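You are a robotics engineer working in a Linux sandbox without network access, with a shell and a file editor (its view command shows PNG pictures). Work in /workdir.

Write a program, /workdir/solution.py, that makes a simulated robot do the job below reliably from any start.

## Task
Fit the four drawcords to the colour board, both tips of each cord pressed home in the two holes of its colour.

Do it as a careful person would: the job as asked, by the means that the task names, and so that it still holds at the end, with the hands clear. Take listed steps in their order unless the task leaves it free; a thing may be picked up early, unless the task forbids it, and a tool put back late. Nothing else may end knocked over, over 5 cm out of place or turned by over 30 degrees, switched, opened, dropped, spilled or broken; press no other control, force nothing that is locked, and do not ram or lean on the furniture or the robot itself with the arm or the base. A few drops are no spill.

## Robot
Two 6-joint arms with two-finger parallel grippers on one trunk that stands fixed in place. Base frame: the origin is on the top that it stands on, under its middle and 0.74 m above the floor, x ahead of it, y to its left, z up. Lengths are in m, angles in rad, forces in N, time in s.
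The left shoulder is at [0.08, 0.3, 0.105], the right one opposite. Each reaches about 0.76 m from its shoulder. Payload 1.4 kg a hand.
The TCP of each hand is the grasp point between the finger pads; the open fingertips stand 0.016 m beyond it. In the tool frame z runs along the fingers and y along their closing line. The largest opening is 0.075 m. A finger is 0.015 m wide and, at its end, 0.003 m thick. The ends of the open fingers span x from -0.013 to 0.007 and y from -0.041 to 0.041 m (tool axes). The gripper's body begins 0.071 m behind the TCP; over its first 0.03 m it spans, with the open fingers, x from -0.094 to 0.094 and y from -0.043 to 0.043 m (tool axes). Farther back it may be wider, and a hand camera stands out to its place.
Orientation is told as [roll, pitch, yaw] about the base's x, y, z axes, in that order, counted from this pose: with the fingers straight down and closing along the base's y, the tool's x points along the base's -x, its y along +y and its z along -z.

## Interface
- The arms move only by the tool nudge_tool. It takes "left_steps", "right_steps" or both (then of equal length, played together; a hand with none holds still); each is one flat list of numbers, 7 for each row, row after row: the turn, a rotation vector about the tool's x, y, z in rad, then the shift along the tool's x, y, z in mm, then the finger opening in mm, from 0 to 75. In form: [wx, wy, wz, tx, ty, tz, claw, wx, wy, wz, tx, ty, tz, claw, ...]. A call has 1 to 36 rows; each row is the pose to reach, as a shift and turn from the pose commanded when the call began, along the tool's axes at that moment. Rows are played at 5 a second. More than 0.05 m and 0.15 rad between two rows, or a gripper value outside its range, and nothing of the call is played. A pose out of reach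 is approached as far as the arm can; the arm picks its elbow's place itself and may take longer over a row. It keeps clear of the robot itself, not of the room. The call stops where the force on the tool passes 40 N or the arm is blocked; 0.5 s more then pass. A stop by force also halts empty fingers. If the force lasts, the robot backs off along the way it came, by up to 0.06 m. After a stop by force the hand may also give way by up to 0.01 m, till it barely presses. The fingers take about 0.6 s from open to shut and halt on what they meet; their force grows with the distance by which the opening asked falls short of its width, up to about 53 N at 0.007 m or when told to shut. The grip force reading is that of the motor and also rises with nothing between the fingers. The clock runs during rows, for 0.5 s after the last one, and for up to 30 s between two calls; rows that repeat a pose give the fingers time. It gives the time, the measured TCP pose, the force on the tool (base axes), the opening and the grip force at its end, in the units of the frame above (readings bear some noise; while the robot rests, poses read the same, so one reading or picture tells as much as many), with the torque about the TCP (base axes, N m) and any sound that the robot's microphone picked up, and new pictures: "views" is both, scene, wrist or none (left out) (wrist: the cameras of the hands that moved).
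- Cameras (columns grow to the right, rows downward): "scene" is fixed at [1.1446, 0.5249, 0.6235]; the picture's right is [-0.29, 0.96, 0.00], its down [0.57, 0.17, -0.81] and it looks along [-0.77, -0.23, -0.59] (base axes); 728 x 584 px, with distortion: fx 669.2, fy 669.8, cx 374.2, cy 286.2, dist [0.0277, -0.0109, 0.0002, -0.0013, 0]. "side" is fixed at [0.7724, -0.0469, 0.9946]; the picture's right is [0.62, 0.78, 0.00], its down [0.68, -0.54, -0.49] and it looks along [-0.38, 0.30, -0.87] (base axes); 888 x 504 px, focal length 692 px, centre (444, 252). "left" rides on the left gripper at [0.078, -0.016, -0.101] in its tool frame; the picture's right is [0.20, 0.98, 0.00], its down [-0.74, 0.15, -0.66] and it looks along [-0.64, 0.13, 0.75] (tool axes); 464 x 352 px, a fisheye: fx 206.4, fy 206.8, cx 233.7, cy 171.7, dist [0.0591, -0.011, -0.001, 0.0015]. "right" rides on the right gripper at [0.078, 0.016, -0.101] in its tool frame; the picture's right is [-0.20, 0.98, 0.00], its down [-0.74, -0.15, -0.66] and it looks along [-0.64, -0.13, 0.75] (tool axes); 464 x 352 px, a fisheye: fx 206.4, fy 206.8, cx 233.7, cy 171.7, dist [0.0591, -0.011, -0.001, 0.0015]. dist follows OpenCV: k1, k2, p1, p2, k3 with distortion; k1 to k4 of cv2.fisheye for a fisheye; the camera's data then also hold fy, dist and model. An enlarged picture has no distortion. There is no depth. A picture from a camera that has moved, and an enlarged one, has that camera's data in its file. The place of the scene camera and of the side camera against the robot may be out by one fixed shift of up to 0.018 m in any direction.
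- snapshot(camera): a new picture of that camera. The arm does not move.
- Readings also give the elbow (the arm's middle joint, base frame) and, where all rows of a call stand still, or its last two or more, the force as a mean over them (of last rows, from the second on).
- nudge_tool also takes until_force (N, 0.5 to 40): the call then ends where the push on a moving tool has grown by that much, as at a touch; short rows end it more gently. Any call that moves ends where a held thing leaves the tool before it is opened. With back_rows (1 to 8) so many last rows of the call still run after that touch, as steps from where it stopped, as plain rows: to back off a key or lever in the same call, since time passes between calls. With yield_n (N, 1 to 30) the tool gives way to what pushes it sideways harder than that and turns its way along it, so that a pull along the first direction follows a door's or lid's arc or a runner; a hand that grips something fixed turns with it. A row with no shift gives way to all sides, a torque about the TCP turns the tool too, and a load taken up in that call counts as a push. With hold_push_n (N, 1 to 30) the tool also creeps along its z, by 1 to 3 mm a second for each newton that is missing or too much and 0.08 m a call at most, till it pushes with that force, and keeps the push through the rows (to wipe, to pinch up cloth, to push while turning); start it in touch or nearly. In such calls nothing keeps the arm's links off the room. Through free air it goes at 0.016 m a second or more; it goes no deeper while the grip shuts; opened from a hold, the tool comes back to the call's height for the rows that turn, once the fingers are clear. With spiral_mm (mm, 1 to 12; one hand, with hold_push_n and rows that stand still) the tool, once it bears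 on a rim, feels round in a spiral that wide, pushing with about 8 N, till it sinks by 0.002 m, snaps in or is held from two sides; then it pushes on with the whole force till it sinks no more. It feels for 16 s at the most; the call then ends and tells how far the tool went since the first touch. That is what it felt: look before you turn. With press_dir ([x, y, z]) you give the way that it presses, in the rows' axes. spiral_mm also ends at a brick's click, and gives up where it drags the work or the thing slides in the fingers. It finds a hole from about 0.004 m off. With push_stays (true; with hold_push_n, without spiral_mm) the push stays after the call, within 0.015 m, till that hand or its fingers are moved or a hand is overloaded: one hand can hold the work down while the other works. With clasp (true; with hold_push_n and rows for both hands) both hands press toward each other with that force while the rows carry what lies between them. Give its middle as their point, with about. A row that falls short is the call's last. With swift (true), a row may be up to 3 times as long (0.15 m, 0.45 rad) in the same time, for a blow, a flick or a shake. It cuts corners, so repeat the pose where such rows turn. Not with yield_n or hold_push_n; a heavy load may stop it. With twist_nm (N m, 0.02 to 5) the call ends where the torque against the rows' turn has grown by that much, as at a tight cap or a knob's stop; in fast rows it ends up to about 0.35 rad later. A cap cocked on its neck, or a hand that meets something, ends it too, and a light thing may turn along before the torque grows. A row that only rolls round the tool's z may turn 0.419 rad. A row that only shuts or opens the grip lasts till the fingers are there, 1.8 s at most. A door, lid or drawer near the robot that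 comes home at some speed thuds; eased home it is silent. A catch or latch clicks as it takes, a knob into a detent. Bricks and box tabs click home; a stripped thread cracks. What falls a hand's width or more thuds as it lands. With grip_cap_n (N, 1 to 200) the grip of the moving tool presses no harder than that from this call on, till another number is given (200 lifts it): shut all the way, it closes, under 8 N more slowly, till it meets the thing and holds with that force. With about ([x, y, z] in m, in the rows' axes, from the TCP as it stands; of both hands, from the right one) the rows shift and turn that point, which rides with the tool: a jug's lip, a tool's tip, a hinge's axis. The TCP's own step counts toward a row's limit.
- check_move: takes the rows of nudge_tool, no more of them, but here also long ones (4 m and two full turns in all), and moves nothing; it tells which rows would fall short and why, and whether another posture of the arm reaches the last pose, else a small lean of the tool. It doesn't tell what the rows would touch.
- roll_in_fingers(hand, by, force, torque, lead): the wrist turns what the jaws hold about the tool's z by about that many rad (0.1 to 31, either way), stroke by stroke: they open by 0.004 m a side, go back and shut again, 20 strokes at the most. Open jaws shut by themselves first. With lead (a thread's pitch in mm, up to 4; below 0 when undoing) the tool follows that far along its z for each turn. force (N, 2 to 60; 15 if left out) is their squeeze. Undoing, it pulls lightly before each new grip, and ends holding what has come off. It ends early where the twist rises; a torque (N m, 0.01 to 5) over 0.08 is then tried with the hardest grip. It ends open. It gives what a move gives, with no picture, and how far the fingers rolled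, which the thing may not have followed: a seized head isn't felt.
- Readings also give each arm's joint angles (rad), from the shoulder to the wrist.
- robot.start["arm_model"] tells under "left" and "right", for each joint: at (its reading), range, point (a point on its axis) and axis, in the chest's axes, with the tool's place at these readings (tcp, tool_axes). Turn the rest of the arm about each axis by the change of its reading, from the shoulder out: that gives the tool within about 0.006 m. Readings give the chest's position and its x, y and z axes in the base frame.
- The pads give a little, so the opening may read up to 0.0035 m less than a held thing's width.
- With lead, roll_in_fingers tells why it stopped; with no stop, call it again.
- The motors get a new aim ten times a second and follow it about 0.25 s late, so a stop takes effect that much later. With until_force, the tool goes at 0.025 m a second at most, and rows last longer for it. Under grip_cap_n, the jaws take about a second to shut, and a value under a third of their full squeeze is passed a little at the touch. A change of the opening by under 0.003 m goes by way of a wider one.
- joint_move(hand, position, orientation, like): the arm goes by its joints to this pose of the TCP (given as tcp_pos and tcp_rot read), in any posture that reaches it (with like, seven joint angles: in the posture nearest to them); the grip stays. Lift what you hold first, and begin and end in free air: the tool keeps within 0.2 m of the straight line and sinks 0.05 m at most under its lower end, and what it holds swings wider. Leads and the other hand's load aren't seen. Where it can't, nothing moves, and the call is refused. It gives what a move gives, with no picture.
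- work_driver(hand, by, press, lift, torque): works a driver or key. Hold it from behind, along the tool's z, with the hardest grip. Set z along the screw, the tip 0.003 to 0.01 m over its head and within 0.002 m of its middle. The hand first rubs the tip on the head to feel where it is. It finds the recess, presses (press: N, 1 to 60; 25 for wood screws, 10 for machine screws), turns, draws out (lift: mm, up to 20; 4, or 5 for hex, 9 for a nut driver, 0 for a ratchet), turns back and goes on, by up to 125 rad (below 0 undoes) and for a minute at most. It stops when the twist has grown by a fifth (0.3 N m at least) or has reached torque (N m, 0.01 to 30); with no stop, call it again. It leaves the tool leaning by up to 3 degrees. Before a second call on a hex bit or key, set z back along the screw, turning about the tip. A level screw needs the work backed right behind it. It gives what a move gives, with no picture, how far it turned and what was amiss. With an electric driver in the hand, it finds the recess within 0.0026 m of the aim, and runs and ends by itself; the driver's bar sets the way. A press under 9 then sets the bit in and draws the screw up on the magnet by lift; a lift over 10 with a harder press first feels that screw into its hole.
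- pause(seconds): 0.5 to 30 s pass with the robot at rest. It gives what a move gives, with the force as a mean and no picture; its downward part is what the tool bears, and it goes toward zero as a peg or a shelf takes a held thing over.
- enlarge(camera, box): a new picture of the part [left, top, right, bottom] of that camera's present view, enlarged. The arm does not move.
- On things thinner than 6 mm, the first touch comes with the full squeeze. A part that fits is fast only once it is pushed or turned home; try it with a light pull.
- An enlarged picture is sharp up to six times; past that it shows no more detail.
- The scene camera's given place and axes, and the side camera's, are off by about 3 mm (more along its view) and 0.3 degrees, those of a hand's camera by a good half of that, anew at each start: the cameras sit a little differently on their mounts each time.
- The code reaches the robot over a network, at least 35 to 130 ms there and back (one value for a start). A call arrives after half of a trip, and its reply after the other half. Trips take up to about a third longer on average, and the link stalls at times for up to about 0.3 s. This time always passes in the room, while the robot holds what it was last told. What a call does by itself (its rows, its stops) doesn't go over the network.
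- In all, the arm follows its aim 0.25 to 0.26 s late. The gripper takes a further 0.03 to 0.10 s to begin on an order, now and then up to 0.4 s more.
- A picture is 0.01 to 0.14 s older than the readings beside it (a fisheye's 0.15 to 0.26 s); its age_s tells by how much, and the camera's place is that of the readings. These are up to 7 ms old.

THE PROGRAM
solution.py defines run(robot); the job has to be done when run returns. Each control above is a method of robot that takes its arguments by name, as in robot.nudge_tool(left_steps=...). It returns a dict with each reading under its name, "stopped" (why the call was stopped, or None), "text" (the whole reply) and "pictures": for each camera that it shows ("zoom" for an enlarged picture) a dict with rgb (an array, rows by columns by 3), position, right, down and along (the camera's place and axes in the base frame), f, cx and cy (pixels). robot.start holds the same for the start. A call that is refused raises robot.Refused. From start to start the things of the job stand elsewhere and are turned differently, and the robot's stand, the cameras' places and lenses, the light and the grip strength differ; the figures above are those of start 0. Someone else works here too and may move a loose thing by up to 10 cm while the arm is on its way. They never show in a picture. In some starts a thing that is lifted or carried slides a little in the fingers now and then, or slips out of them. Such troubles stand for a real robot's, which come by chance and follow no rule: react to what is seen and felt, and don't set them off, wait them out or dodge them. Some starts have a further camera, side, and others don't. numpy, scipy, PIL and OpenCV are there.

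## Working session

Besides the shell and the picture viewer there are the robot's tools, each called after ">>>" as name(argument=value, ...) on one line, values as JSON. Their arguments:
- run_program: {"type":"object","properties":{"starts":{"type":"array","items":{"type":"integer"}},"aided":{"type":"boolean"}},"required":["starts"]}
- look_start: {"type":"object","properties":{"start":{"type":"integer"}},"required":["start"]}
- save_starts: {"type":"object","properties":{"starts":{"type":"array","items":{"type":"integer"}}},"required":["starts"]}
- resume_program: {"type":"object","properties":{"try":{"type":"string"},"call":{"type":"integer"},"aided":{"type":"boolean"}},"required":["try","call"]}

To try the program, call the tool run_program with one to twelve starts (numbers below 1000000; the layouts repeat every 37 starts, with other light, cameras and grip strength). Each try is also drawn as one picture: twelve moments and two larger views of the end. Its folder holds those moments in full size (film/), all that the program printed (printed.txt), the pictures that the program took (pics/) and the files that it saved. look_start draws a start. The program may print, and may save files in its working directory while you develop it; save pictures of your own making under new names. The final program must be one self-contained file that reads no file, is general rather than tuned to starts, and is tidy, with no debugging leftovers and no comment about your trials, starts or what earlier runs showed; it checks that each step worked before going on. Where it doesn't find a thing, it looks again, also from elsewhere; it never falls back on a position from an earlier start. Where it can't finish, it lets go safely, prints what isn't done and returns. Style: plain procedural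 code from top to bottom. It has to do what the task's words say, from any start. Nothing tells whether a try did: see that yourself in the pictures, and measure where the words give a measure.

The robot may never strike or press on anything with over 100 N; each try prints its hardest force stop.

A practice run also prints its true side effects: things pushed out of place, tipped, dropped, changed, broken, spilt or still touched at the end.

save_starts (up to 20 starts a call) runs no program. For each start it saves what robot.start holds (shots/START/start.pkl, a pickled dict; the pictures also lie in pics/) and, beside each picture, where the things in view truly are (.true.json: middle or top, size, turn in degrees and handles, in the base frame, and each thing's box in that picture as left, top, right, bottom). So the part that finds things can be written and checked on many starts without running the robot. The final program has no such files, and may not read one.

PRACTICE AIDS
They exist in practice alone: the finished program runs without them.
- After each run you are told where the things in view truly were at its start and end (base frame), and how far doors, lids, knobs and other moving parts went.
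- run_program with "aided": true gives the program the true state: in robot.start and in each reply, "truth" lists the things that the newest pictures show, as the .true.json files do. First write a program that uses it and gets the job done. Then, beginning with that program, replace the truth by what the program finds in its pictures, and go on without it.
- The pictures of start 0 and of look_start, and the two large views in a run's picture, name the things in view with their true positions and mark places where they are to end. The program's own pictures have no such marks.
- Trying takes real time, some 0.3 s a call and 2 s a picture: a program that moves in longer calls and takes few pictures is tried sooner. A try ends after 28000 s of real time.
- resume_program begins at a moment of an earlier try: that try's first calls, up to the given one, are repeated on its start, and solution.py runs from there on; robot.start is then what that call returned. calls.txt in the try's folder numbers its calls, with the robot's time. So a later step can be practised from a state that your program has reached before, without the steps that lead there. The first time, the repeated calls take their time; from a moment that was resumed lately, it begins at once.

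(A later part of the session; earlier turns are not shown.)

```bash
cd /workdir; cat src/p4_board.py src/p5_move.py
```

```text
# ---------------------------------------------------------------- the board and the calibration

def ring_scores(view, places, step):
    """For each colour, how like a ring of the board the surroundings of each place on a grid are."""
    label = sample(view['label'], project(view, places), 0)
    n = int(.02 / step)
    r = np.hypot(*np.mgrid[-n:n + 1, -n:n + 1]) * step
    inner, outer = r < RING - .001, (r > RING + .002) & (r < .0205)
    kernel = (inner / inner.sum() - outer / outer.sum()).astype(np.float32)
    return [cv2.filter2D((label == k + 1).astype(np.float32), -1, kernel) for k in range(4)]


def search_board(picture):
    """The board's place and turn in the base frame by one picture's own camera data, and a score up to 8."""
    step = .004
    X, Y = np.meshgrid(np.arange(0, .9, step), np.arange(-.3, .9, step), indexing='ij')
    view = make_view(picture, picture['position'], camera_axes(picture))
    scores = ring_scores(view, np.stack([X, Y, X * 0 + BOARD_TOP], -1), step)
    scores = [cv2.GaussianBlur(maximum_filter(s, 3), (3, 3), 0) for s in scores]
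    best = 0, None
    for yaw in np.arange(0, 360, 3) * DEG:
        shifts = np.rint(HOLES @ turn(UP, yaw).T / step).astype(int)
        total = sum(np.roll(scores[k // 2], -shifts[k, :2], (0, 1)) for k in range(8))
        i = total.argmax()
        if total.flat[i] > best[0]:
            best = total.flat[i], np.array([X.flat[i], Y.flat[i], 0, yaw])
    return best


def ring_edges(view, reach):
    """Pixels where a ring's rim meets the white of the board, and the hole of each."""
    radii = RING + np.linspace(-reach, reach, 25)
    spokes = heading(np.arange(40) * np.pi / 20)[:, None] * radii[:, None]
    u = project(view, HOLES[:, None, None] + spokes)
    label, pale = sample(view['label'], u, 0), sample(view['pale'], u, 0)
    white = sample(view['rgb'].min(2).astype(np.float32), u)
    pixels, holes = [], []
    for k, j in zip(*np.nonzero(pale[..., -1])):
        inside = np.nonzero(label[k, j] == k // 2 + 1)[0]
        if len(inside) < 3 or inside[-1] > 20:
            continue
        w = white[k, j]
        low, high = np.median(w[inside]), w[inside[-1]:].max()
        i = inside[0] + np.argmax(w[inside[0]:] > (low + high) / 2)
        if high > 1.6 * low and w[-1] > .8 * high and i > 0 and w[i] > w[i - 1]:
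            share = ((low + high) / 2 - w[i - 1]) / (w[i] - w[i - 1])
            pixels.append(u[k, j, i - 1] * (1 - share) + u[k, j, i] * share)
            holes.append(k)
    return np.array(pixels), np.array(holes, int)


def fit_to_board(view, shift, angle):
    """The camera's pose that puts the rings where the view shows them, or None.

    shift and angle tell how far the view's own pose may be out.
    """
    def moved(x):
        return dict(view, position=view['position'] + x[:3], axes=rotation(x[3:6]) @ view['axes'])

    def misses(x, directions, holes):
        position, directions = view['position'] + x[:3], directions @ rotation(x[3:6]).T
        distance = (BOARD_TOP - position[2]) / directions[:, 2]
        return position + directions * distance[:, None] - HOLES[holes], distance

    def prior(x):
        return np.r_[x[:3] / shift, x[3:6] / angle, x[6] / .5]

    def rim_misses(x):
        miss, distance = misses(x, directions, holes)
        return np.r_[((np.linalg.norm(miss, axis=1) - RING) * view['f'] / distance - x[6]) / .3, prior(x)]

    x = np.zeros(7)
    if shift > .005:
        X, Y = np.meshgrid(*[np.arange(-.14, .14, .002)] * 2)
        places = np.stack([X, Y, X * 0 + BOARD_TOP], -1)
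        scores = ring_scores(view, places, .002)
        near = [scores[k // 2] * (np.linalg.norm(places - HOLES[k], axis=2) < .04) for k in range(8)]
        holes = [k for k in range(8) if near[k].max() > .5]
        if len(holes) < 3:
            return None
        directions = unit(places.reshape(-1, 3)[[near[k].argmax() for k in holes]] - view['position'])
        x = least_squares(lambda x: np.r_[misses(x, directions, holes)[0].ravel() / .0015, prior(x)],
                          x, loss='soft_l1', x_scale=.01).x
    for reach in (.006, .004):
        pixels, holes = ring_edges(moved(x), reach)
        if len(holes) < 30:
            return None
        directions = rays(view, pixels)
        fit = least_squares(rim_misses, x, loss='cauchy', x_scale=.01)
        x = fit.x
    good = abs(rim_misses(x)[:-7]) < 2.5
    if (np.bincount(holes[good], minlength=8) > 10).sum() < 3 or good.mean() < .6:
        return None
    return dict(moved(x), covariance=np.linalg.inv(fit.jac.T @ fit.jac)[:6, :6])


def calibrate():
    """Fit the joints' offsets, the board's pose and the camera's mount to all sights of the board.

    Gives how far each sight is from that fit, in standard deviations.
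    """
    spread = np.r_[.01, .02, .02, [.06] * 3, [.03] * 3, .003, .003, .05, [.002] * 3, [.004] * 3, .004]
    q, slack, positions, axes, weights = map(np.array, zip(*S.sights))

    def misfit(x):
        p, R = camera_pose(q, slack, x)
        miss = np.c_[p - positions, rotvec(R @ axes.transpose(0, 2, 1))]
        return np.r_[x / spread, apply(weights, miss).ravel()]

    fit = least_squares(misfit, S.calibration, x_scale=.01, loss='soft_l1', f_scale=2)
    S.calibration = fit.x
    return np.linalg.norm(fit.fun[len(spread):].reshape(-1, 6), axis=1)


def hand_view(rough=False):
    """A view from the hand's camera. Where it shows the board, it refines the calibration and S.error.

    S.error is how far the TCP truly lies from where the calibration puts it in this posture.
    """
    if (abs(S.command - S.q) > 2.5 * LAG).any():
        play([], rest=3)
    picture = dict(S.robot.snapshot(camera='left')['pictures']['left'], camera='left')
    view = make_view(picture, *camera_pose(S.q, S.slack))
    fitted = fit_to_board(view, *((.02, .1) if rough else (.004, .02)))
    S.error = np.zeros(3)
    if fitted is None:
        return dict(view, doubt=.002)
    covariance = fitted['covariance']
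    if all(abs(sight[0] - S.q).max() > .05 for sight in S.sights):
        weight = np.linalg.cholesky(np.linalg.inv(.3 * covariance + np.diag([.0004] * 3 + [.002] * 3) ** 2)).T
        S.sights.append((S.q, S.slack, fitted['position'], fitted['axes'], weight))
        calibrate()
    position, axes = camera_pose(S.q, S.slack)
    model = np.diag([.001] * 3 + [.003] * 3) ** 2
    x = model @ np.linalg.solve(model + covariance, np.r_[fitted['position'] - position, rotvec(fitted['axes'] @ axes.T)])
    S.error = x[:3] + np.cross(x[3:], hand()[0] - position)
    return dict(view, position=position + x[:3], axes=rotation(x[3:]) @ axes, doubt=.0005)


def fixed_views():
    """New views from the fixed cameras; each is placed by the board as soon as it shows enough of it."""
    for camera in ('scene', 'side'):
        if camera not in S.robot.start['pictures']:
            continue
        picture = dict(S.robot.snapshot(camera=camera)['pictures'][camera], camera=camera, doubt=.0005)
        if camera in S.fixed:
            S.fixed[camera] = make_view(picture, S.fixed[camera]['position'], S.fixed[camera]['axes'])
            continue
        axes = turn(UP, S.board[3])
        view = make_view(picture, (picture['position'] - S.board[:3]) @ axes, axes.T @ camera_axes(picture))
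        view = fit_to_board(view, .03, .03)
        zoom = view and enlarged(view, UP * BOARD_TOP, .11)
        fitted = zoom and fit_to_board(zoom, .005, .005)
        if fitted and np.trace(fitted['covariance'][3:, 3:]) < .003 ** 2:
            S.fixed[camera] = dict(view, position=fitted['position'], axes=fitted['axes'] @ zoom['axes'].T @ view['axes'])
    return list(S.fixed.values())


# ---------------------------------------------------------------- the table and what stands on it

def table_grid():
    X, Y = np.meshgrid(*[np.arange(-MAP_HALF, MAP_HALF, MAP_STEP)] * 2, indexing='ij')
    return np.stack([X, Y, X * 0], -1)


def cell(chart, places):
    i = np.clip(np.rint((places[..., :2] + MAP_HALF) / MAP_STEP).astype(int), 0, len(chart) - 1)
    return chart[i[..., 0], i[..., 1]]


def distance_to(mask):
    return cv2.distanceTransform((~mask).astype(np.uint8), cv2.DIST_L2, 5) * MAP_STEP


def surface(places):
    return BOARD_TOP * (abs(places[..., :2]) < BOARD_HALF).all(-1)


def chart_table(views):
    """Chart the heights to keep above: whatever is not seen to be bare table counts as tall."""
    places = table_grid()
    board = (abs(places[..., :2]) < BOARD_HALF + .003).all(-1)
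    around = (abs(places[..., :2]) < BOARD_HALF + .1).all(-1) & ~board
    bare = brown = 0
    for view in views:
        u = project(view, places)
        rgb = np.stack([sample(cv2.blur(view['rgb'][..., i], (2, 2)), u, 0) for i in range(3)], -1) + 1.
        known = around & sample(view['pale'], u, 0)
        if known.sum() > 500:
            ratio = np.log(rgb / np.median(rgb[known], 0))
            bare = bare + ((abs(ratio.mean(2)) < .3) & (np.ptp(ratio, axis=2) < .12))
            brown = brown + ((ratio.mean(2) > -.9) & (ratio[..., 0] - ratio[..., 2] > .25) & (sample(view['label'], u, 0) == 0))
    free = (bare >= 2) & (bare > brown) | board
    solid = distance_to(distance_to(free) > .022) <= .022
    solid = distance_to(distance_to(solid) > .04) > .04
    S.open_table = distance_to(solid) - distance_to(~solid)
    S.heights = np.where(S.open_table < .012, TALL, BOARD_TOP * board)


def hand_parts(opening):
    """Points on each finger, the gripper's body, the wrist, the camera and its bracket, in tool axes."""
    fingers = [np.array([[x, side * (opening / 2 + share * thick), z] for x, z, thick in FINGER for share in (0, 1)]) for side in (-1, 1)]
    body = np.stack(combinations([-.094, -.06, -.025, .008], [-.04, 0, .04], [-.066, -.101]), 1)
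    rim = heading(np.arange(8) * np.pi / 4)
    wrist = np.concatenate([rim * radius + [-.044, 0, z] for radius, z in ((.035, -.11), (.04, -.15), (.055, -.18), (.055, -.22))])
    cube = np.stack(combinations([-.0125, .0125], [-.0125, .0125], [-.019, .004]), 1) @ S.mount[1].T + S.mount[0]
    bracket = np.concatenate([np.linspace([.01, 0, -.14], cube.mean(0), 3) + corner for corner in .005 * np.r_[np.eye(3), -np.eye(3)]])
    return [*fingers, body, wrist, cube, bracket]


@lru_cache
def hand_distances(opening):
    """A table of the distance to the hand, negative inside it."""
    grid = np.stack(np.meshgrid(*[np.arange(*ends, HAND_STEP) for ends in HAND_BOX.T], indexing='ij'), -1)
    table = np.full(grid.shape[:3], .03)
    for part in hand_parts(opening):
        faces = np.unique(ConvexHull(part).equations.round(5), axis=0)
        near = ((grid > part.min(0) - .03) & (grid < part.max(0) + .03)).all(-1)
        boxed = np.linalg.norm(grid[near] - np.clip(grid[near], part.min(0), part.max(0)), axis=1)
        table[near] = np.minimum(table[near], np.maximum((grid[near] @ faces[:, :3].T + faces[:, 3]).max(1), np.where(boxed, boxed, -1)))
    return table


def guess_shape(colour):
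    """Until a cord that was let go on the board is traced, take it to fill all the arches that it may form."""
    t = np.linspace(0, np.pi, 15)[:, None]
    start = HOLES[2 * colour + 1] + UP * .02
    ends = [[0, -.09, 0]] if 2 * colour in S.seated else [[-.03, .06, 0], [.02, .08, 0], [.07, .06, 0], [.05, 0, 0]]
    S.shapes[colour] = np.concatenate([start + np.multiply(end, .5 - np.cos(t) / 2) + [lean, 0, .46 * CORD_LENGTH] * np.sin(t)
                                       for end in ends for lean in (-.02, .02)])


def clearances(p, R, opening, but=None, hanging=0.):
    """For tool poses: the gap to everything rigid (the fingertips may touch), and that to the cords on the board, up to 3 cm."""
    local = np.concatenate(hand_parts(opening))
    points = p[:, None] + local @ R.transpose(0, 2, 1)
    gaps = points[..., 2] - cell(S.heights, points)
    rigid = np.where(local[:, 2] > .007, gaps + .02 * (gaps > -.002), gaps).min(1)
    table = hand_distances(opening)

    def gap_to(places):
        i = np.rint(((places - p[:, None]) @ R - HAND_BOX[0]) / HAND_STEP).astype(int)
        return table[tuple(np.moveaxis(np.clip(i, 0, np.array(table.shape) - 1), -1, 0))].min(1)

    for k in S.seated:
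        rigid = np.minimum(rigid, gap_to(HOLES[k] + UP * np.array([[.004], [.011], [.018]])) - TIP_RADIUS)
    cords = np.concatenate([np.full((1, 3), 9.)] + [points for colour, points in S.shapes.items() if colour != but])
    soft = gap_to(cords)
    if hanging:
        below = p[:, None] - UP * np.linspace(0, hanging, 8)[:, None] + R[:, None, :, 0] * [.06, .06, 0]
        soft = np.minimum(soft, cKDTree(cords).query(below)[0].min(1) - .01)
    return rigid, soft


# ---------------------------------------------------------------- moving

def note(reply):
    S.reply, S.q = reply, np.array(reply['left_joint angles'])[JOINTS]
    S.slack = np.tanh((S.command[0] - S.q[0]) / .003)
    heard = ' '.join(line for line in reply['text'].split('\n') if line.startswith('heard'))
    S.snapped = S.snapped or 'snap' in heard or 'click' in heard
    S.popped = S.popped or 'pop' in heard


def play(waypoints, pace=1., rest=2):
    """Command the motors through these angles and rest there. Tells whether the arm went all the way."""
    path, last = [], S.command
    for q in waypoints:
        p, R, _, _ = chain(np.linspace(last, q, 9))
        rows = max(8 * np.linalg.norm(np.diff(p, axis=0), axis=1).max() / .04,
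                   8 * np.linalg.norm(rotvec(R[1:] @ R[:-1].transpose(0, 2, 1)), axis=1).max() / .135,
                   abs(q - last).max() / .15)
        path += list(np.linspace(last, q, int(rows / pace) + 2)[1:])
        last = q
    path += [last] * rest
    for i in range(0, len(path), 36):
        part = np.array(path[i:i + 36])
        p0, R0, _, _ = chain(S.command)
        p, R, _, _ = chain(part)
        rows = np.c_[rotvec(R0.T @ R), (p - p0) @ R0 * 1000, np.full(len(part), S.opening * 1000)]
        S.command = part[-1]
        note(S.robot.nudge_tool(left_steps=rows.ravel().tolist()))
        if S.reply['stopped'] or 'out of reach' in S.reply['text']:
            S.command, S.adrift = S.q, True
            return False
    return True


def go(waypoints, pace=1., rest=2):
    """Bring the motors through these angles, leading each by as much as it trails in that direction."""
    commands, last, command = [], S.q, S.command
    for q in waypoints:
        S.step = q - last
        command = np.where(abs(S.step) > .0012, q + np.where(S.step > 0, S.lag[0], S.lag[1]), command + S.step)
        commands.append(command)
        last = q
    arrived = play(commands, pace, rest)
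    if S.adrift and hand()[0][2] > .05:
        resync()
    return arrived


def straight(p, R, pace=.5, rest=2):
    p0, R0 = hand()
    t = np.linspace(0, 1, int(np.linalg.norm(p - p0) / .02) + 2)[1:, None]
    return go(reaching(p0 + (p - p0) * t, rotation(rotvec(R @ R0.T) * t) @ R0), pace, rest)


def glide(places, goal, pace=.5):
    """Take the TCP through places while the wrist's joints turn evenly to their angles in a goal."""
    q = np.linspace(S.q, goal, len(places) + 1)[1:]
    for _ in range(20):
        q[:, :3] = (q[:, :3] + motor_angles(places, tool_pose(q)[1])[:, :3]) / 2
    return go(within_range(q), pace, 0)


def creep(p, R):
    """Move slowly through free air, and learn from it how far the joints trail here. Gives what is left of the way."""
    sure = not S.adrift
    if straight(p, R, .4) and sure:
        moved = np.array([S.step > .004, S.step < -.004])
        surprise = ((np.clip(S.command - S.q, -2.5 * LAG, 2.5 * LAG) - S.lag) * moved).sum(0)
        S.lag += surprise * np.where(moved, .7, .35)
    return p - hand()[0]


def within_range(q):
    return np.clip(q, *S.range.T)


def reaching(p, R):
    """Motor angles for tool poses; where one is out of reach, the fingers are tipped out or in as far as it takes."""
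    tips = np.array([0, *np.outer(np.arange(3, 76, 3), [1, -1]).ravel()]) * DEG
    axes = heading(outward(p) + np.pi / 2)[..., None, :] * tips[:, None]
    q = motor_angles(p[..., None, :], rotation(axes.reshape(-1, 3)).reshape(*axes.shape, 3) @ R[..., None, :, :])
    misfit = abs(q - within_range(q))[..., 1:4].sum(-1)
    return within_range(np.take_along_axis(q, misfit.argmin(-1)[..., None, None], -2)[..., 0, :])


def resync():
    """After a stop the commanded pose is unknown; a move by joints to where the arm stands sets it anew."""
    p, R, _, _ = chain(S.q)
    try:
        reply = S.robot.joint_move(hand='left', position=p.tolist(), like=S.reply['left_joint angles'],
                                   orientation=Rotation.from_matrix(R @ np.diag([-1., 1, -1])).as_euler('xyz').tolist())
    except S.robot.Refused:
        return
    S.command, S.adrift = S.q, bool(reply['stopped'])
    note(reply)


def travel(goal, hanging=0., but=None, pace=1.):
    """Go to these motor angles by the lowest way that clears everything, with a cord hanging below if any."""
    (a, b), R = tool_pose(np.array([S.q, goal]))
    routes = [np.linspace(a, b, 4)[1:3]]
    routes += [np.array([[a[0] - back, y, a[2]], [b[0] - back, y, b[2]]]) for y in (a[1], b[1], -.16, .16) for back in (0, .05)]
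    routes += [np.array([[x, a[1], a[2]], [x, b[1], b[2]]]) for x in (-.15, -.07, .21)]
    options = []
    for level in (0, .1, .14, .18, .22, .26, .3):
        ends = reaching(np.maximum([a, b], [-9, -9, level]), R)
        direct = np.linspace(*ends, 4)[1:3]
        detours = [reaching(np.maximum(corners, [-9, -9, level]), tool_pose(direct)[1]) for corners in routes]
        for bends in [direct] + (detours if level else []):
            vias = [S.q, ends[0], *bends, ends[1], goal]
            path = np.concatenate([np.linspace(*leg, n)[1:] for *leg, n in zip(vias, vias[1:], (5, 9, 9, 9, 5))])[:-1]
            places, axes = tool_pose(path)
            rigid, soft = clearances(places, axes, S.opening, but, hanging)
            steps = np.linalg.norm(np.diff(places[:, :2], axis=0), axis=1)
            dragging = np.maximum(hanging - places[1:, 2], 0) * steps
            cost = 10 * np.maximum(.02 - rigid, 0).sum() + 3 * np.maximum(.025 - soft, 0).sum() + 30 * dragging.sum()
            options.append((cost + .1 * level + .1 * steps.sum() + .02 * (bends is not direct), vias))
    vias = min(options, key=lambda option: option[0])[1]
    kept = [q for last, q in zip(vias, vias[1:-1]) if min(abs(q - last).max(), abs(q - goal).max()) > .02]
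    return go(kept + [goal], pace, 3)


def set_fingers(opening):
    S.opening = opening
    play([], rest=4)
    return S.reply['left_opening']
```

```bash
cd /workdir; cat src/p6_tips.py src/p7_start.py; cat dev/log.py
```

```text
# ---------------------------------------------------------------- finding tips

def outlines():
    """A tip's outline, shrunk and grown a little, for each whole degree between its axis and the sight line."""
    slant = np.arange(91)[:, None, None] * DEG
    normal = np.arange(72)[:, None] * 5 * DEG
    along = (PROFILE[:, 0] - BODY_MIDDLE) * np.sin(slant) * np.cos(normal)
    support = (along + PROFILE[:, 1] * np.hypot(np.cos(slant) * np.cos(normal), np.sin(normal))).max(2)
    around = np.arange(-14, 15) * np.interp(slant, [20 * DEG, 40 * DEG], [360 / 29, 11]) * DEG
    facing = np.maximum(np.cos(normal - around), 1e-6)
    radii = [((support[..., None] + offset) / facing).min(1) for offset in (-.0009, .0009)]
    return [r[..., None] * heading(around[:, 0])[..., :2] for r in radii]


INSIDE, OUTSIDE = outlines()


def colour_mask(view, colour, printed=0.):
    """Where the view shows this colour. The marks printed on the board count only so much, seated tips not at all."""
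    a, b = HOLES[2 * colour], HOLES[2 * colour + 1]
    rim = heading(np.arange(24) * 15 * DEG) * (RING + .001)
    bar = np.array([.0022, 0, 0])
    shapes = [(shape, printed) for shape in (a + rim, b + rim, np.array([a + bar, b + bar, b - bar, a - bar]))]
    shapes += [(np.r_[HOLES[k] + rim / 2, HOLES[k] + rim * .45 + UP * .023], 0) for k in S.seated if k // 2 == colour]
    weight = np.ones(view['label'].shape, np.float32)
    for shape, value in shapes:
        cv2.fillPoly(weight, [cv2.convexHull(np.rint(project(view, shape) * 8).astype(np.int32))], value, shift=3)
    return weight * (view['label'] == colour + 1)


def blurred(view, image, place, width):
    sigma = max(.4, width * view['f'] / np.linalg.norm(place - view['position']))
    return cv2.GaussianBlur(image.astype(np.float32), (0, 0), sigma)


def silhouette(view, images, centres, axes):
    """For poses of a tip: the share of its outline with its colour inside, with its colour outside, and with bare ground inside."""
    middle = centres + BODY_MIDDLE * axes
    sight = unit(middle - view['position'])
    across = unit(np.cross(sight, axes))
    plane = np.stack([np.cross(across, sight), across], 1)
    slant = np.rint(np.arccos(np.minimum(abs((sight * axes).sum(1)), 1)) / DEG).astype(int)
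    stub = centres[:, None] + axes[:, None] * np.array([[-.0185], [-.02], [-.022]])
    inside = project(view, np.concatenate([middle[:, None] + INSIDE[slant] @ plane, stub], 1))
    outside = project(view, middle[:, None] + OUTSIDE[slant] @ plane)
    return np.array([sample(image, pixels).mean(1) for image, pixels in zip(images, (inside, outside, inside))])


def ground_gap(centres, axes):
    """How far tips in these poses are above the table or the board; a pin may be in a hole."""
    flat = np.sqrt(np.maximum(1 - axes[..., 2] ** 2, 0))
    gaps = [centres[..., 2] + along * axes[..., 2] - radius * flat - surface(centres + along * axes)
            for along, radius in ((PIN_END - .001, .002), (SHOULDER, .006), (-.008, .006), (-.016, .0036))]
    pins = centres + (PIN_END - .004) * axes
    in_hole = np.linalg.norm(pins[..., None, :2] - HOLES[:, :2], axis=-1).min(-1) < .003
    gaps[0] = np.where(in_hole, np.maximum(gaps[0], 0), gaps[0])
    return np.min(gaps, 0)


def resting(centres, axes):
    """A cost for tips that float or sink in, and for any whose pin points up."""
    gap = ground_gap(centres, axes)
    return .1 * np.log1p((gap / np.where(gap < 0, .001, .004)) ** 2) + .3 * np.maximum(axes[:, 2] - .1, 0)


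def lying_flat(centres, axes):
    return resting(centres, axes) + .02 * np.log1p((axes[:, 2] / .15) ** 2)


def near_to(centre, axis, shift=.003, angle=.15):
    """A cost for tips that are far from a given pose."""
    return lambda centres, axes: .03 * (np.log1p((((centres - centre) / shift) ** 2).sum(1)) + (((axes - axis) / angle) ** 2).sum(1))


def fit_tip(views, colour, centre, axis, prior):
    """The pose of a tip near a place that suits the views best, by a shrinking random search.

    Each view may be out by about its 'doubt'; that shift is searched for as well.
    """
    random = np.random.default_rng(0)
    images = [[blurred(view, mask, centre, .0006) for mask in (colour_mask(view, colour, .4), colour_mask(view, colour), view['pale'])]
              for view in views]
    shifts, weights = np.zeros((len(views), 3)), np.array([-.3, 1, 1])
    axes = unit(random.normal(size=(600, 3)))
    if axis is None:
        axes[::2] = unit(axes[::2] * [1, 1, 0])
        centres = centre - BODY_MIDDLE * axes
    else:
        centres = centre + .002 * random.normal(size=(600, 3)) + axis * random.uniform(-.012, .012, (600, 1))
        axes = unit(axis + .15 * random.random((600, 1)) * axes)
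    for step in np.geomspace(1.5, .05, 20):
        shares = np.array([silhouette(view, masks, centres + shift, axes) for view, masks, shift in zip(views, images, shifts)])
        cost = weights @ shares.sum(0) + prior(centres, axes)
        best = np.argsort(cost)[:12]
        right, spill, bare = shares[..., best[0]].T
        tip = SimpleNamespace(colour=colour, radius=TIP_RADIUS, centre=centres[best[0]], axis=axes[best[0]], cost=cost[best[0]],
                              proof=right - spill - bare, bare=bare, views=views, shifts=shifts)
        for i, view in enumerate(views if step < .8 and len(views) > 1 else []):
            tries = shifts[i] + np.linspace(0, .7 * view['doubt'], 40)[:, None] * random.normal(size=(40, 3))
            misfit = weights @ silhouette(view, images[i], tip.centre + tries, np.tile(tip.axis, (40, 1)))
            shifts[i] = tries[np.argmin(misfit + .03 * ((tries / view['doubt']) ** 2).sum(1))]
        middles, axes = (centres + BODY_MIDDLE * axes)[best], axes[best]
        parent = random.integers(len(best), size=240)
        size = step * random.uniform(.2, 1, (240, 1))
        flip = np.where(random.random((240, 1)) < .2 * (axis is None), -1, 1)
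        axes = np.r_[axes, unit(flip * axes[parent] + .25 * size * random.normal(size=(240, 3)))]
        centres = np.r_[middles, middles[parent] + .002 * size * random.normal(size=(240, 3))] - BODY_MIDDLE * axes
    return tip


def convincing(tip):
    return tip.proof.max() > .48 and tip.bare.max() < .35


def seen_in_depth(tip):
    """Whether two views show the tip from directions far enough apart to fix its pose."""
    sights = np.array([unit(view['position'] - tip.centre) for view, proof in zip(tip.views, tip.proof) if proof > .33])
    return len(sights) > 1 and (sights @ sights.T).min() < np.cos(25 * DEG)


def find_tips(views, colour, places, prior):
    """Loose tips of a colour whose bodies lie at or near some of these places, the clearest first."""
    for k in S.seated:
        places = places[np.linalg.norm(places - HOLES[k] - UP * .012, axis=1) > .013]
    if not views or not len(places):
        return []
    middle, score, tips = np.median(places, 0), 0, []
    for view in views:
        solid = blurred(view, colour_mask(view, colour, .3) - .3 * view['pale'], middle, .003)
        score = score + sample(solid - .6 * blurred(view, colour_mask(view, colour), middle, .011), project(view, places))
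    places, score = places[score > .25], score[score > .25]
    for _ in range(6):
        if not len(score):
            break
        place = places[score.argmax()]
        tip = fit_tip(views, colour, place, None, prior)
        if convincing(tip) and all(np.linalg.norm(tip.centre - t.centre) > .011 for t in tips):
            tips.append(tip)
        keep = np.linalg.norm(places - place, axis=1) > .016
        places, score = places[keep], score[keep]
    return sorted(tips, key=lambda t: t.cost)


# ---------------------------------------------------------------- getting to know the place

def find_board():
    """Search the fixed cameras' pictures for the board; lift and swing the arm aside if it is hidden."""
    for swing in (0, .7, -.7):
        if swing:
            play([within_range(np.array([swing, -.1, 1.6, 1., np.pi / 2, 0]))])
        cameras = [c for c in ('scene', 'side', 'left') if c in S.robot.start['pictures']]
        for camera in cameras:
            score, S.board = search_board(S.robot.snapshot(camera=camera)['pictures'][camera])
            if score > 4.5:
                return True
    return False


def survey():
    """Look at the board from all round, which calibrates the arm, and chart the table from those views."""
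    p, R = hand()
    go([reaching(p + UP * .06, turn(R[:, 1], -.3) @ R)], rest=0)
    sights = []
    for ahead, aside, height, azimuth, lean in ((-.03, 0, .17, 0, 15), (-.08, -.13, .17, -45, 15), (-.03, 0, .14, 65, -50),
                                                (.06, 0, .14, 65, -35), (.05, .05, .14, 5, 20), (.03, .1, .16, -50, -50),
                                                (-.03, .01, .14, -75, -50), (.05, -.05, .13, -45, 25), (-.1, 0, .2, 0, 35)):
        out = outward(np.zeros(3))
        pose = turn(UP, out) @ [ahead, aside, height], leaning(out + azimuth * DEG, lean * DEG)
        go([reaching(*pose)], rest=4)
        sights.append((hand_view(rough=True), S.q, S.slack))
        if len(sights) == 2:
            views = fixed_views()
    while len(S.sights) > 5 and calibrate().max() > 7:
        del S.sights[calibrate().argmax()]
    D_say('survey', len(S.sights), calibrate().round(1), mm(S.calibration))  #D
    for view, q, slack in sights:
        position, axes = camera_pose(q, slack)
        views.append(dict(view, position=position, axes=axes))
    chart_table(views + fixed_views())
    return len(S.sights) >= 5


def begin(robot):
    S.robot, S.opening, S.adrift, S.snapped, S.popped = robot, OPEN, False, False, False
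    S.calibration, S.sights, S.fixed, S.seated = np.zeros(19), [], {}, set()
    S.lag, S.error = np.array([LAG, -LAG]), np.zeros(3)
    S.lying, S.shapes, S.failed, S.cleared = [np.zeros((0, 3))] * 4, {}, [], []
    load_arm(robot.start)



import pickle,time,traceback
np.set_printoptions(precision=4,suppress=True,linewidth=200)
class Capped(Exception): pass
CAP=750
LOG=[];VIEWS=[];PANELS=[];SHOTS=[];STATES=[]
class Spy:
    def __init__(s,r,side=True):
        s.r=r;s.start=dict(r.start);s.Refused=r.Refused;s.n=0;s.truth={};s.pics=0;s.side='side' in r.start['pictures']
        if not side: s.start['pictures']={k:v for k,v in r.start['pictures'].items() if k!='side'}
    def __getattr__(s,n):
        f=getattr(s.r,n)
        def g(**k):
            if s.n>=CAP: raise Capped()
            r=f(**k);s.n+=1;s.last=r;s.pics+=len(r.get('pictures') or ())
            if r.get('truth'):
                for c in COLOURS:
                    t=[np.r_[toboard(t['centre'])*1000,t.get('tilt',-1)] for t in r['truth'] if t['name']==c+' cord tip']
                    if t: s.truth[c]=t
            return r
        return g
_play=play
def play(w,pace=1.,rest=2):
    q0=S.q;c0=S.command;ok=_play(w,pace,rest);r=S.reply
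    LOG.append(dict(kind='move',n=S.robot.n,q0=q0,c0=c0,q=S.q,c=S.command,F=r['left_force'],T=r['left_torque'],t=r['time_s'],o=r['left_opening']))
    x=[l for l in r['text'].split('\n') if l and not l.startswith(('left_','right_','chest','time','left joints','stops so far'))]
    if x or not ok: say('   !',S.robot.n,r['time_s'],r['stopped'],[l[:200] for l in x])
    return ok
TRACE=open('trace.txt','w')
def say(*a): print(*a,file=TRACE,flush=True)
def keep(v,tag=''):
    if v is None: return
    w=dict({k:x for k,x in v.items() if k not in('label','pale')},tag=tag,q=S.q,slack=S.slack,n=S.robot.n,seated=set(S.seated))
    w['rgb']=cv2.imencode('.jpg',v['rgb'],[1,95,cv2.IMWRITE_JPEG_SAMPLING_FACTOR,cv2.IMWRITE_JPEG_SAMPLING_FACTOR_444])[1];VIEWS.append(w);return v
def dump(name='log.pkl'):
    fx={c:{k:x for k,x in v.items() if k not in('label','pale','rgb')} for c,v in S.fixed.items()}
    pickle.dump(dict(log=LOG,views=VIEWS,states=STATES,S=dict({k:v for k,v in vars(S).items() if k not in('robot','reply')},fixed=fx)),open(name,'wb'))
def toboard(c): return (np.array(c)-[.4375,.339,0])@turn(UP,np.pi/4)
def mm(x): return np.round(np.array(x)*1000,1).tolist()
def crop(v,im,P,r=.022,n=260):
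    u=project(v,P);h=r*v['f']/np.linalg.norm(P-v['position']);M=np.array([[n/2/h,0,n/2-u[0]*n/2/h],[0,n/2/h,n/2-u[1]*n/2/h]])
    return cv2.warpAffine(im,M,(n,n)),M
def panel(v,t,sh,txt,n=160,r=.03):
    im,M=crop(v,v['rgb'],t.centre,r,n);c=t.centre+sh
    mid=c+BODY_MIDDLE*t.axis;s=unit(mid-v['position']);ac=unit(np.cross(s,t.axis));pl=np.stack([np.cross(ac,s),ac]);sl=int(round(np.arccos(min(1,abs(s@t.axis)))/DEG))
    for u in project(v,mid+(INSIDE[sl]+OUTSIDE[sl])/2@pl): cv2.circle(im,tuple(np.rint(M@np.r_[u,1]).astype(int)),1,(255,255,0),-1)
    cv2.circle(im,tuple(np.rint(M@np.r_[project(v,c+PIN_END*t.axis),1]).astype(int)),2,(255,0,255),-1)
    cv2.putText(im,txt,(2,12),0,.38,(0,0,0),3);cv2.putText(im,txt,(2,12),0,.38,(255,255,255),1)
    return im[:,:,::-1].copy()
def terr(t):
    T=S.robot.truth.get(COLOURS[t.colour])
    if not T: return ''
    g=min(T,key=lambda g:np.linalg.norm(g[:3]-t.centre*1000));return f" e{np.round(t.centre*1000-g[:3]).astype(int).tolist()}/{g[3]:.0f}"
def D_say(*a): say(f"[{S.robot.n} {S.reply['time_s']:.0f}s]",*a)
def D_tips(tag,views,tips,extra=None):
    out=[]
    for t in tips[:2]:
        out.append(f"{COLOURS[t.colour][0]}{np.round(t.centre*1000).astype(int).tolist()} az{np.arctan2(t.axis[1],t.axis[0])/DEG:.0f} tilt{np.arccos(-t.axis[2])/DEG:.0f} p{np.round(t.proof,2)} b{t.bare.max():.2f}"+terr(t))
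    if extra:
        h,p,R=extra;t=tips[0];a=t.axis@R;out.append(f"was {mm(h.centre)} {np.arctan2(-h.axis[0],h.axis[2])/DEG:.0f} now {mm((t.centre-p)@R)} {np.arctan2(-a[0],a[2])/DEG:.0f} {np.arcsin(a[1])/DEG:.0f}")
    D_say(tag,len(tips),' | '.join(out),[np.round(g).astype(int).tolist() for g in S.robot.truth.get(COLOURS[S.cur],[])] if not tips else '')
    if not tag.startswith('check') or tag.startswith('check 0'):
        for v in views: keep(v,tag)
    for t in tips[:1 if tag!='examine' else 2]:
        for v,sh in zip(views,t.shifts): PANELS.append(panel(v,t,sh,f"{S.robot.n} {tag} {v['camera']}"))
def D_state(tag,p): D_say(tag,mm(hand()[0]-p),'F',S.reply['left_force'],'open',S.reply['left_opening'])
def D_pin(tag,held,hole): D_say(tag,mm(pin_place(held)-HOLES[hole]),'F',S.reply['left_force'])
def D_shot(tag,P=(0,0,.06),r=.16):
    if not SHOOT: return
    for v in list(S.fixed.values())[:SHOOT]:
        z=enlarged(v,np.array(P),r)
        if z: im,_=crop(z,z['rgb'],np.array(P),r,360);cv2.putText(im,f"{S.robot.n} {tag}",(2,14),0,.5,(0,0,0),1);SHOTS.append(im[:,:,::-1].copy())
def D_chart():
    STATES.append(dict(n=S.robot.n,lying=list(S.lying),seated=set(S.seated),q=S.q))
    D_say('chart',[len(x) for x in S.lying],[int(lies_on_board(c)) for c in range(4)])
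def sheet(ims,cols,name,per):
    for k in range(0,len(ims),per):
        x=ims[k:k+per];x=x+[x[0]*0]*(-len(x)%cols);cv2.imwrite(f'{name}{k//per}.jpg',np.vstack([np.hstack(x[i:i+cols]) for i in range(0,len(x),cols)]))
def finish():
    sheet(PANELS,12,'fits',96);sheet(SHOTS,5,'shots',20);dump()
    print('calls',S.robot.n,'pictures',S.robot.pics,'cpu',round(time.process_time()),'side' if 'side' in S.fixed else 'no side',sorted(S.seated))
_fit_cord=fit_cord
def fit_cord(c):
    S.cur=c;D_say('=====',COLOURS[c]);_fit_cord(c);D_say('seated',sorted(S.seated))
_run=run
def run(robot):
    try: _run(Spy(robot,WITH_SIDE(robot)))
    except Capped: print('capped')
    except BaseException: traceback.print_exc(file=TRACE);TRACE.flush();raise
    finally: finish()
def D_shapes(views):
    STATES.append(dict(n=S.robot.n,shapes=dict(S.shapes),seated=set(S.seated),q=S.q,lying=list(S.lying)))
    D_say('shapes',{c:(len(P),np.round(P.min(0)*1000).astype(int).tolist(),np.round(P.max(0)*1000).astype(int).tolist()) for c,P in S.shapes.items() if c==S.cur})
    for v in views: keep(v,'wide')
    if not S.shapes: return
    for v in (views[0],views[2]):
        P=np.array([HOLES[2*S.cur][0]*.5+.02,.04,.06]);im,M=crop(v,v['rgb'],P,.15,360)
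        for u in project(v,np.concatenate(list(S.shapes.values()))): cv2.circle(im,tuple(np.rint(M@np.r_[u,1]).astype(int)),1,(255,0,255),-1)
        cv2.putText(im,f"{S.robot.n} traced",(2,14),0,.5,(0,0,0),1);SHOTS.append(im[:,:,::-1].copy())
```

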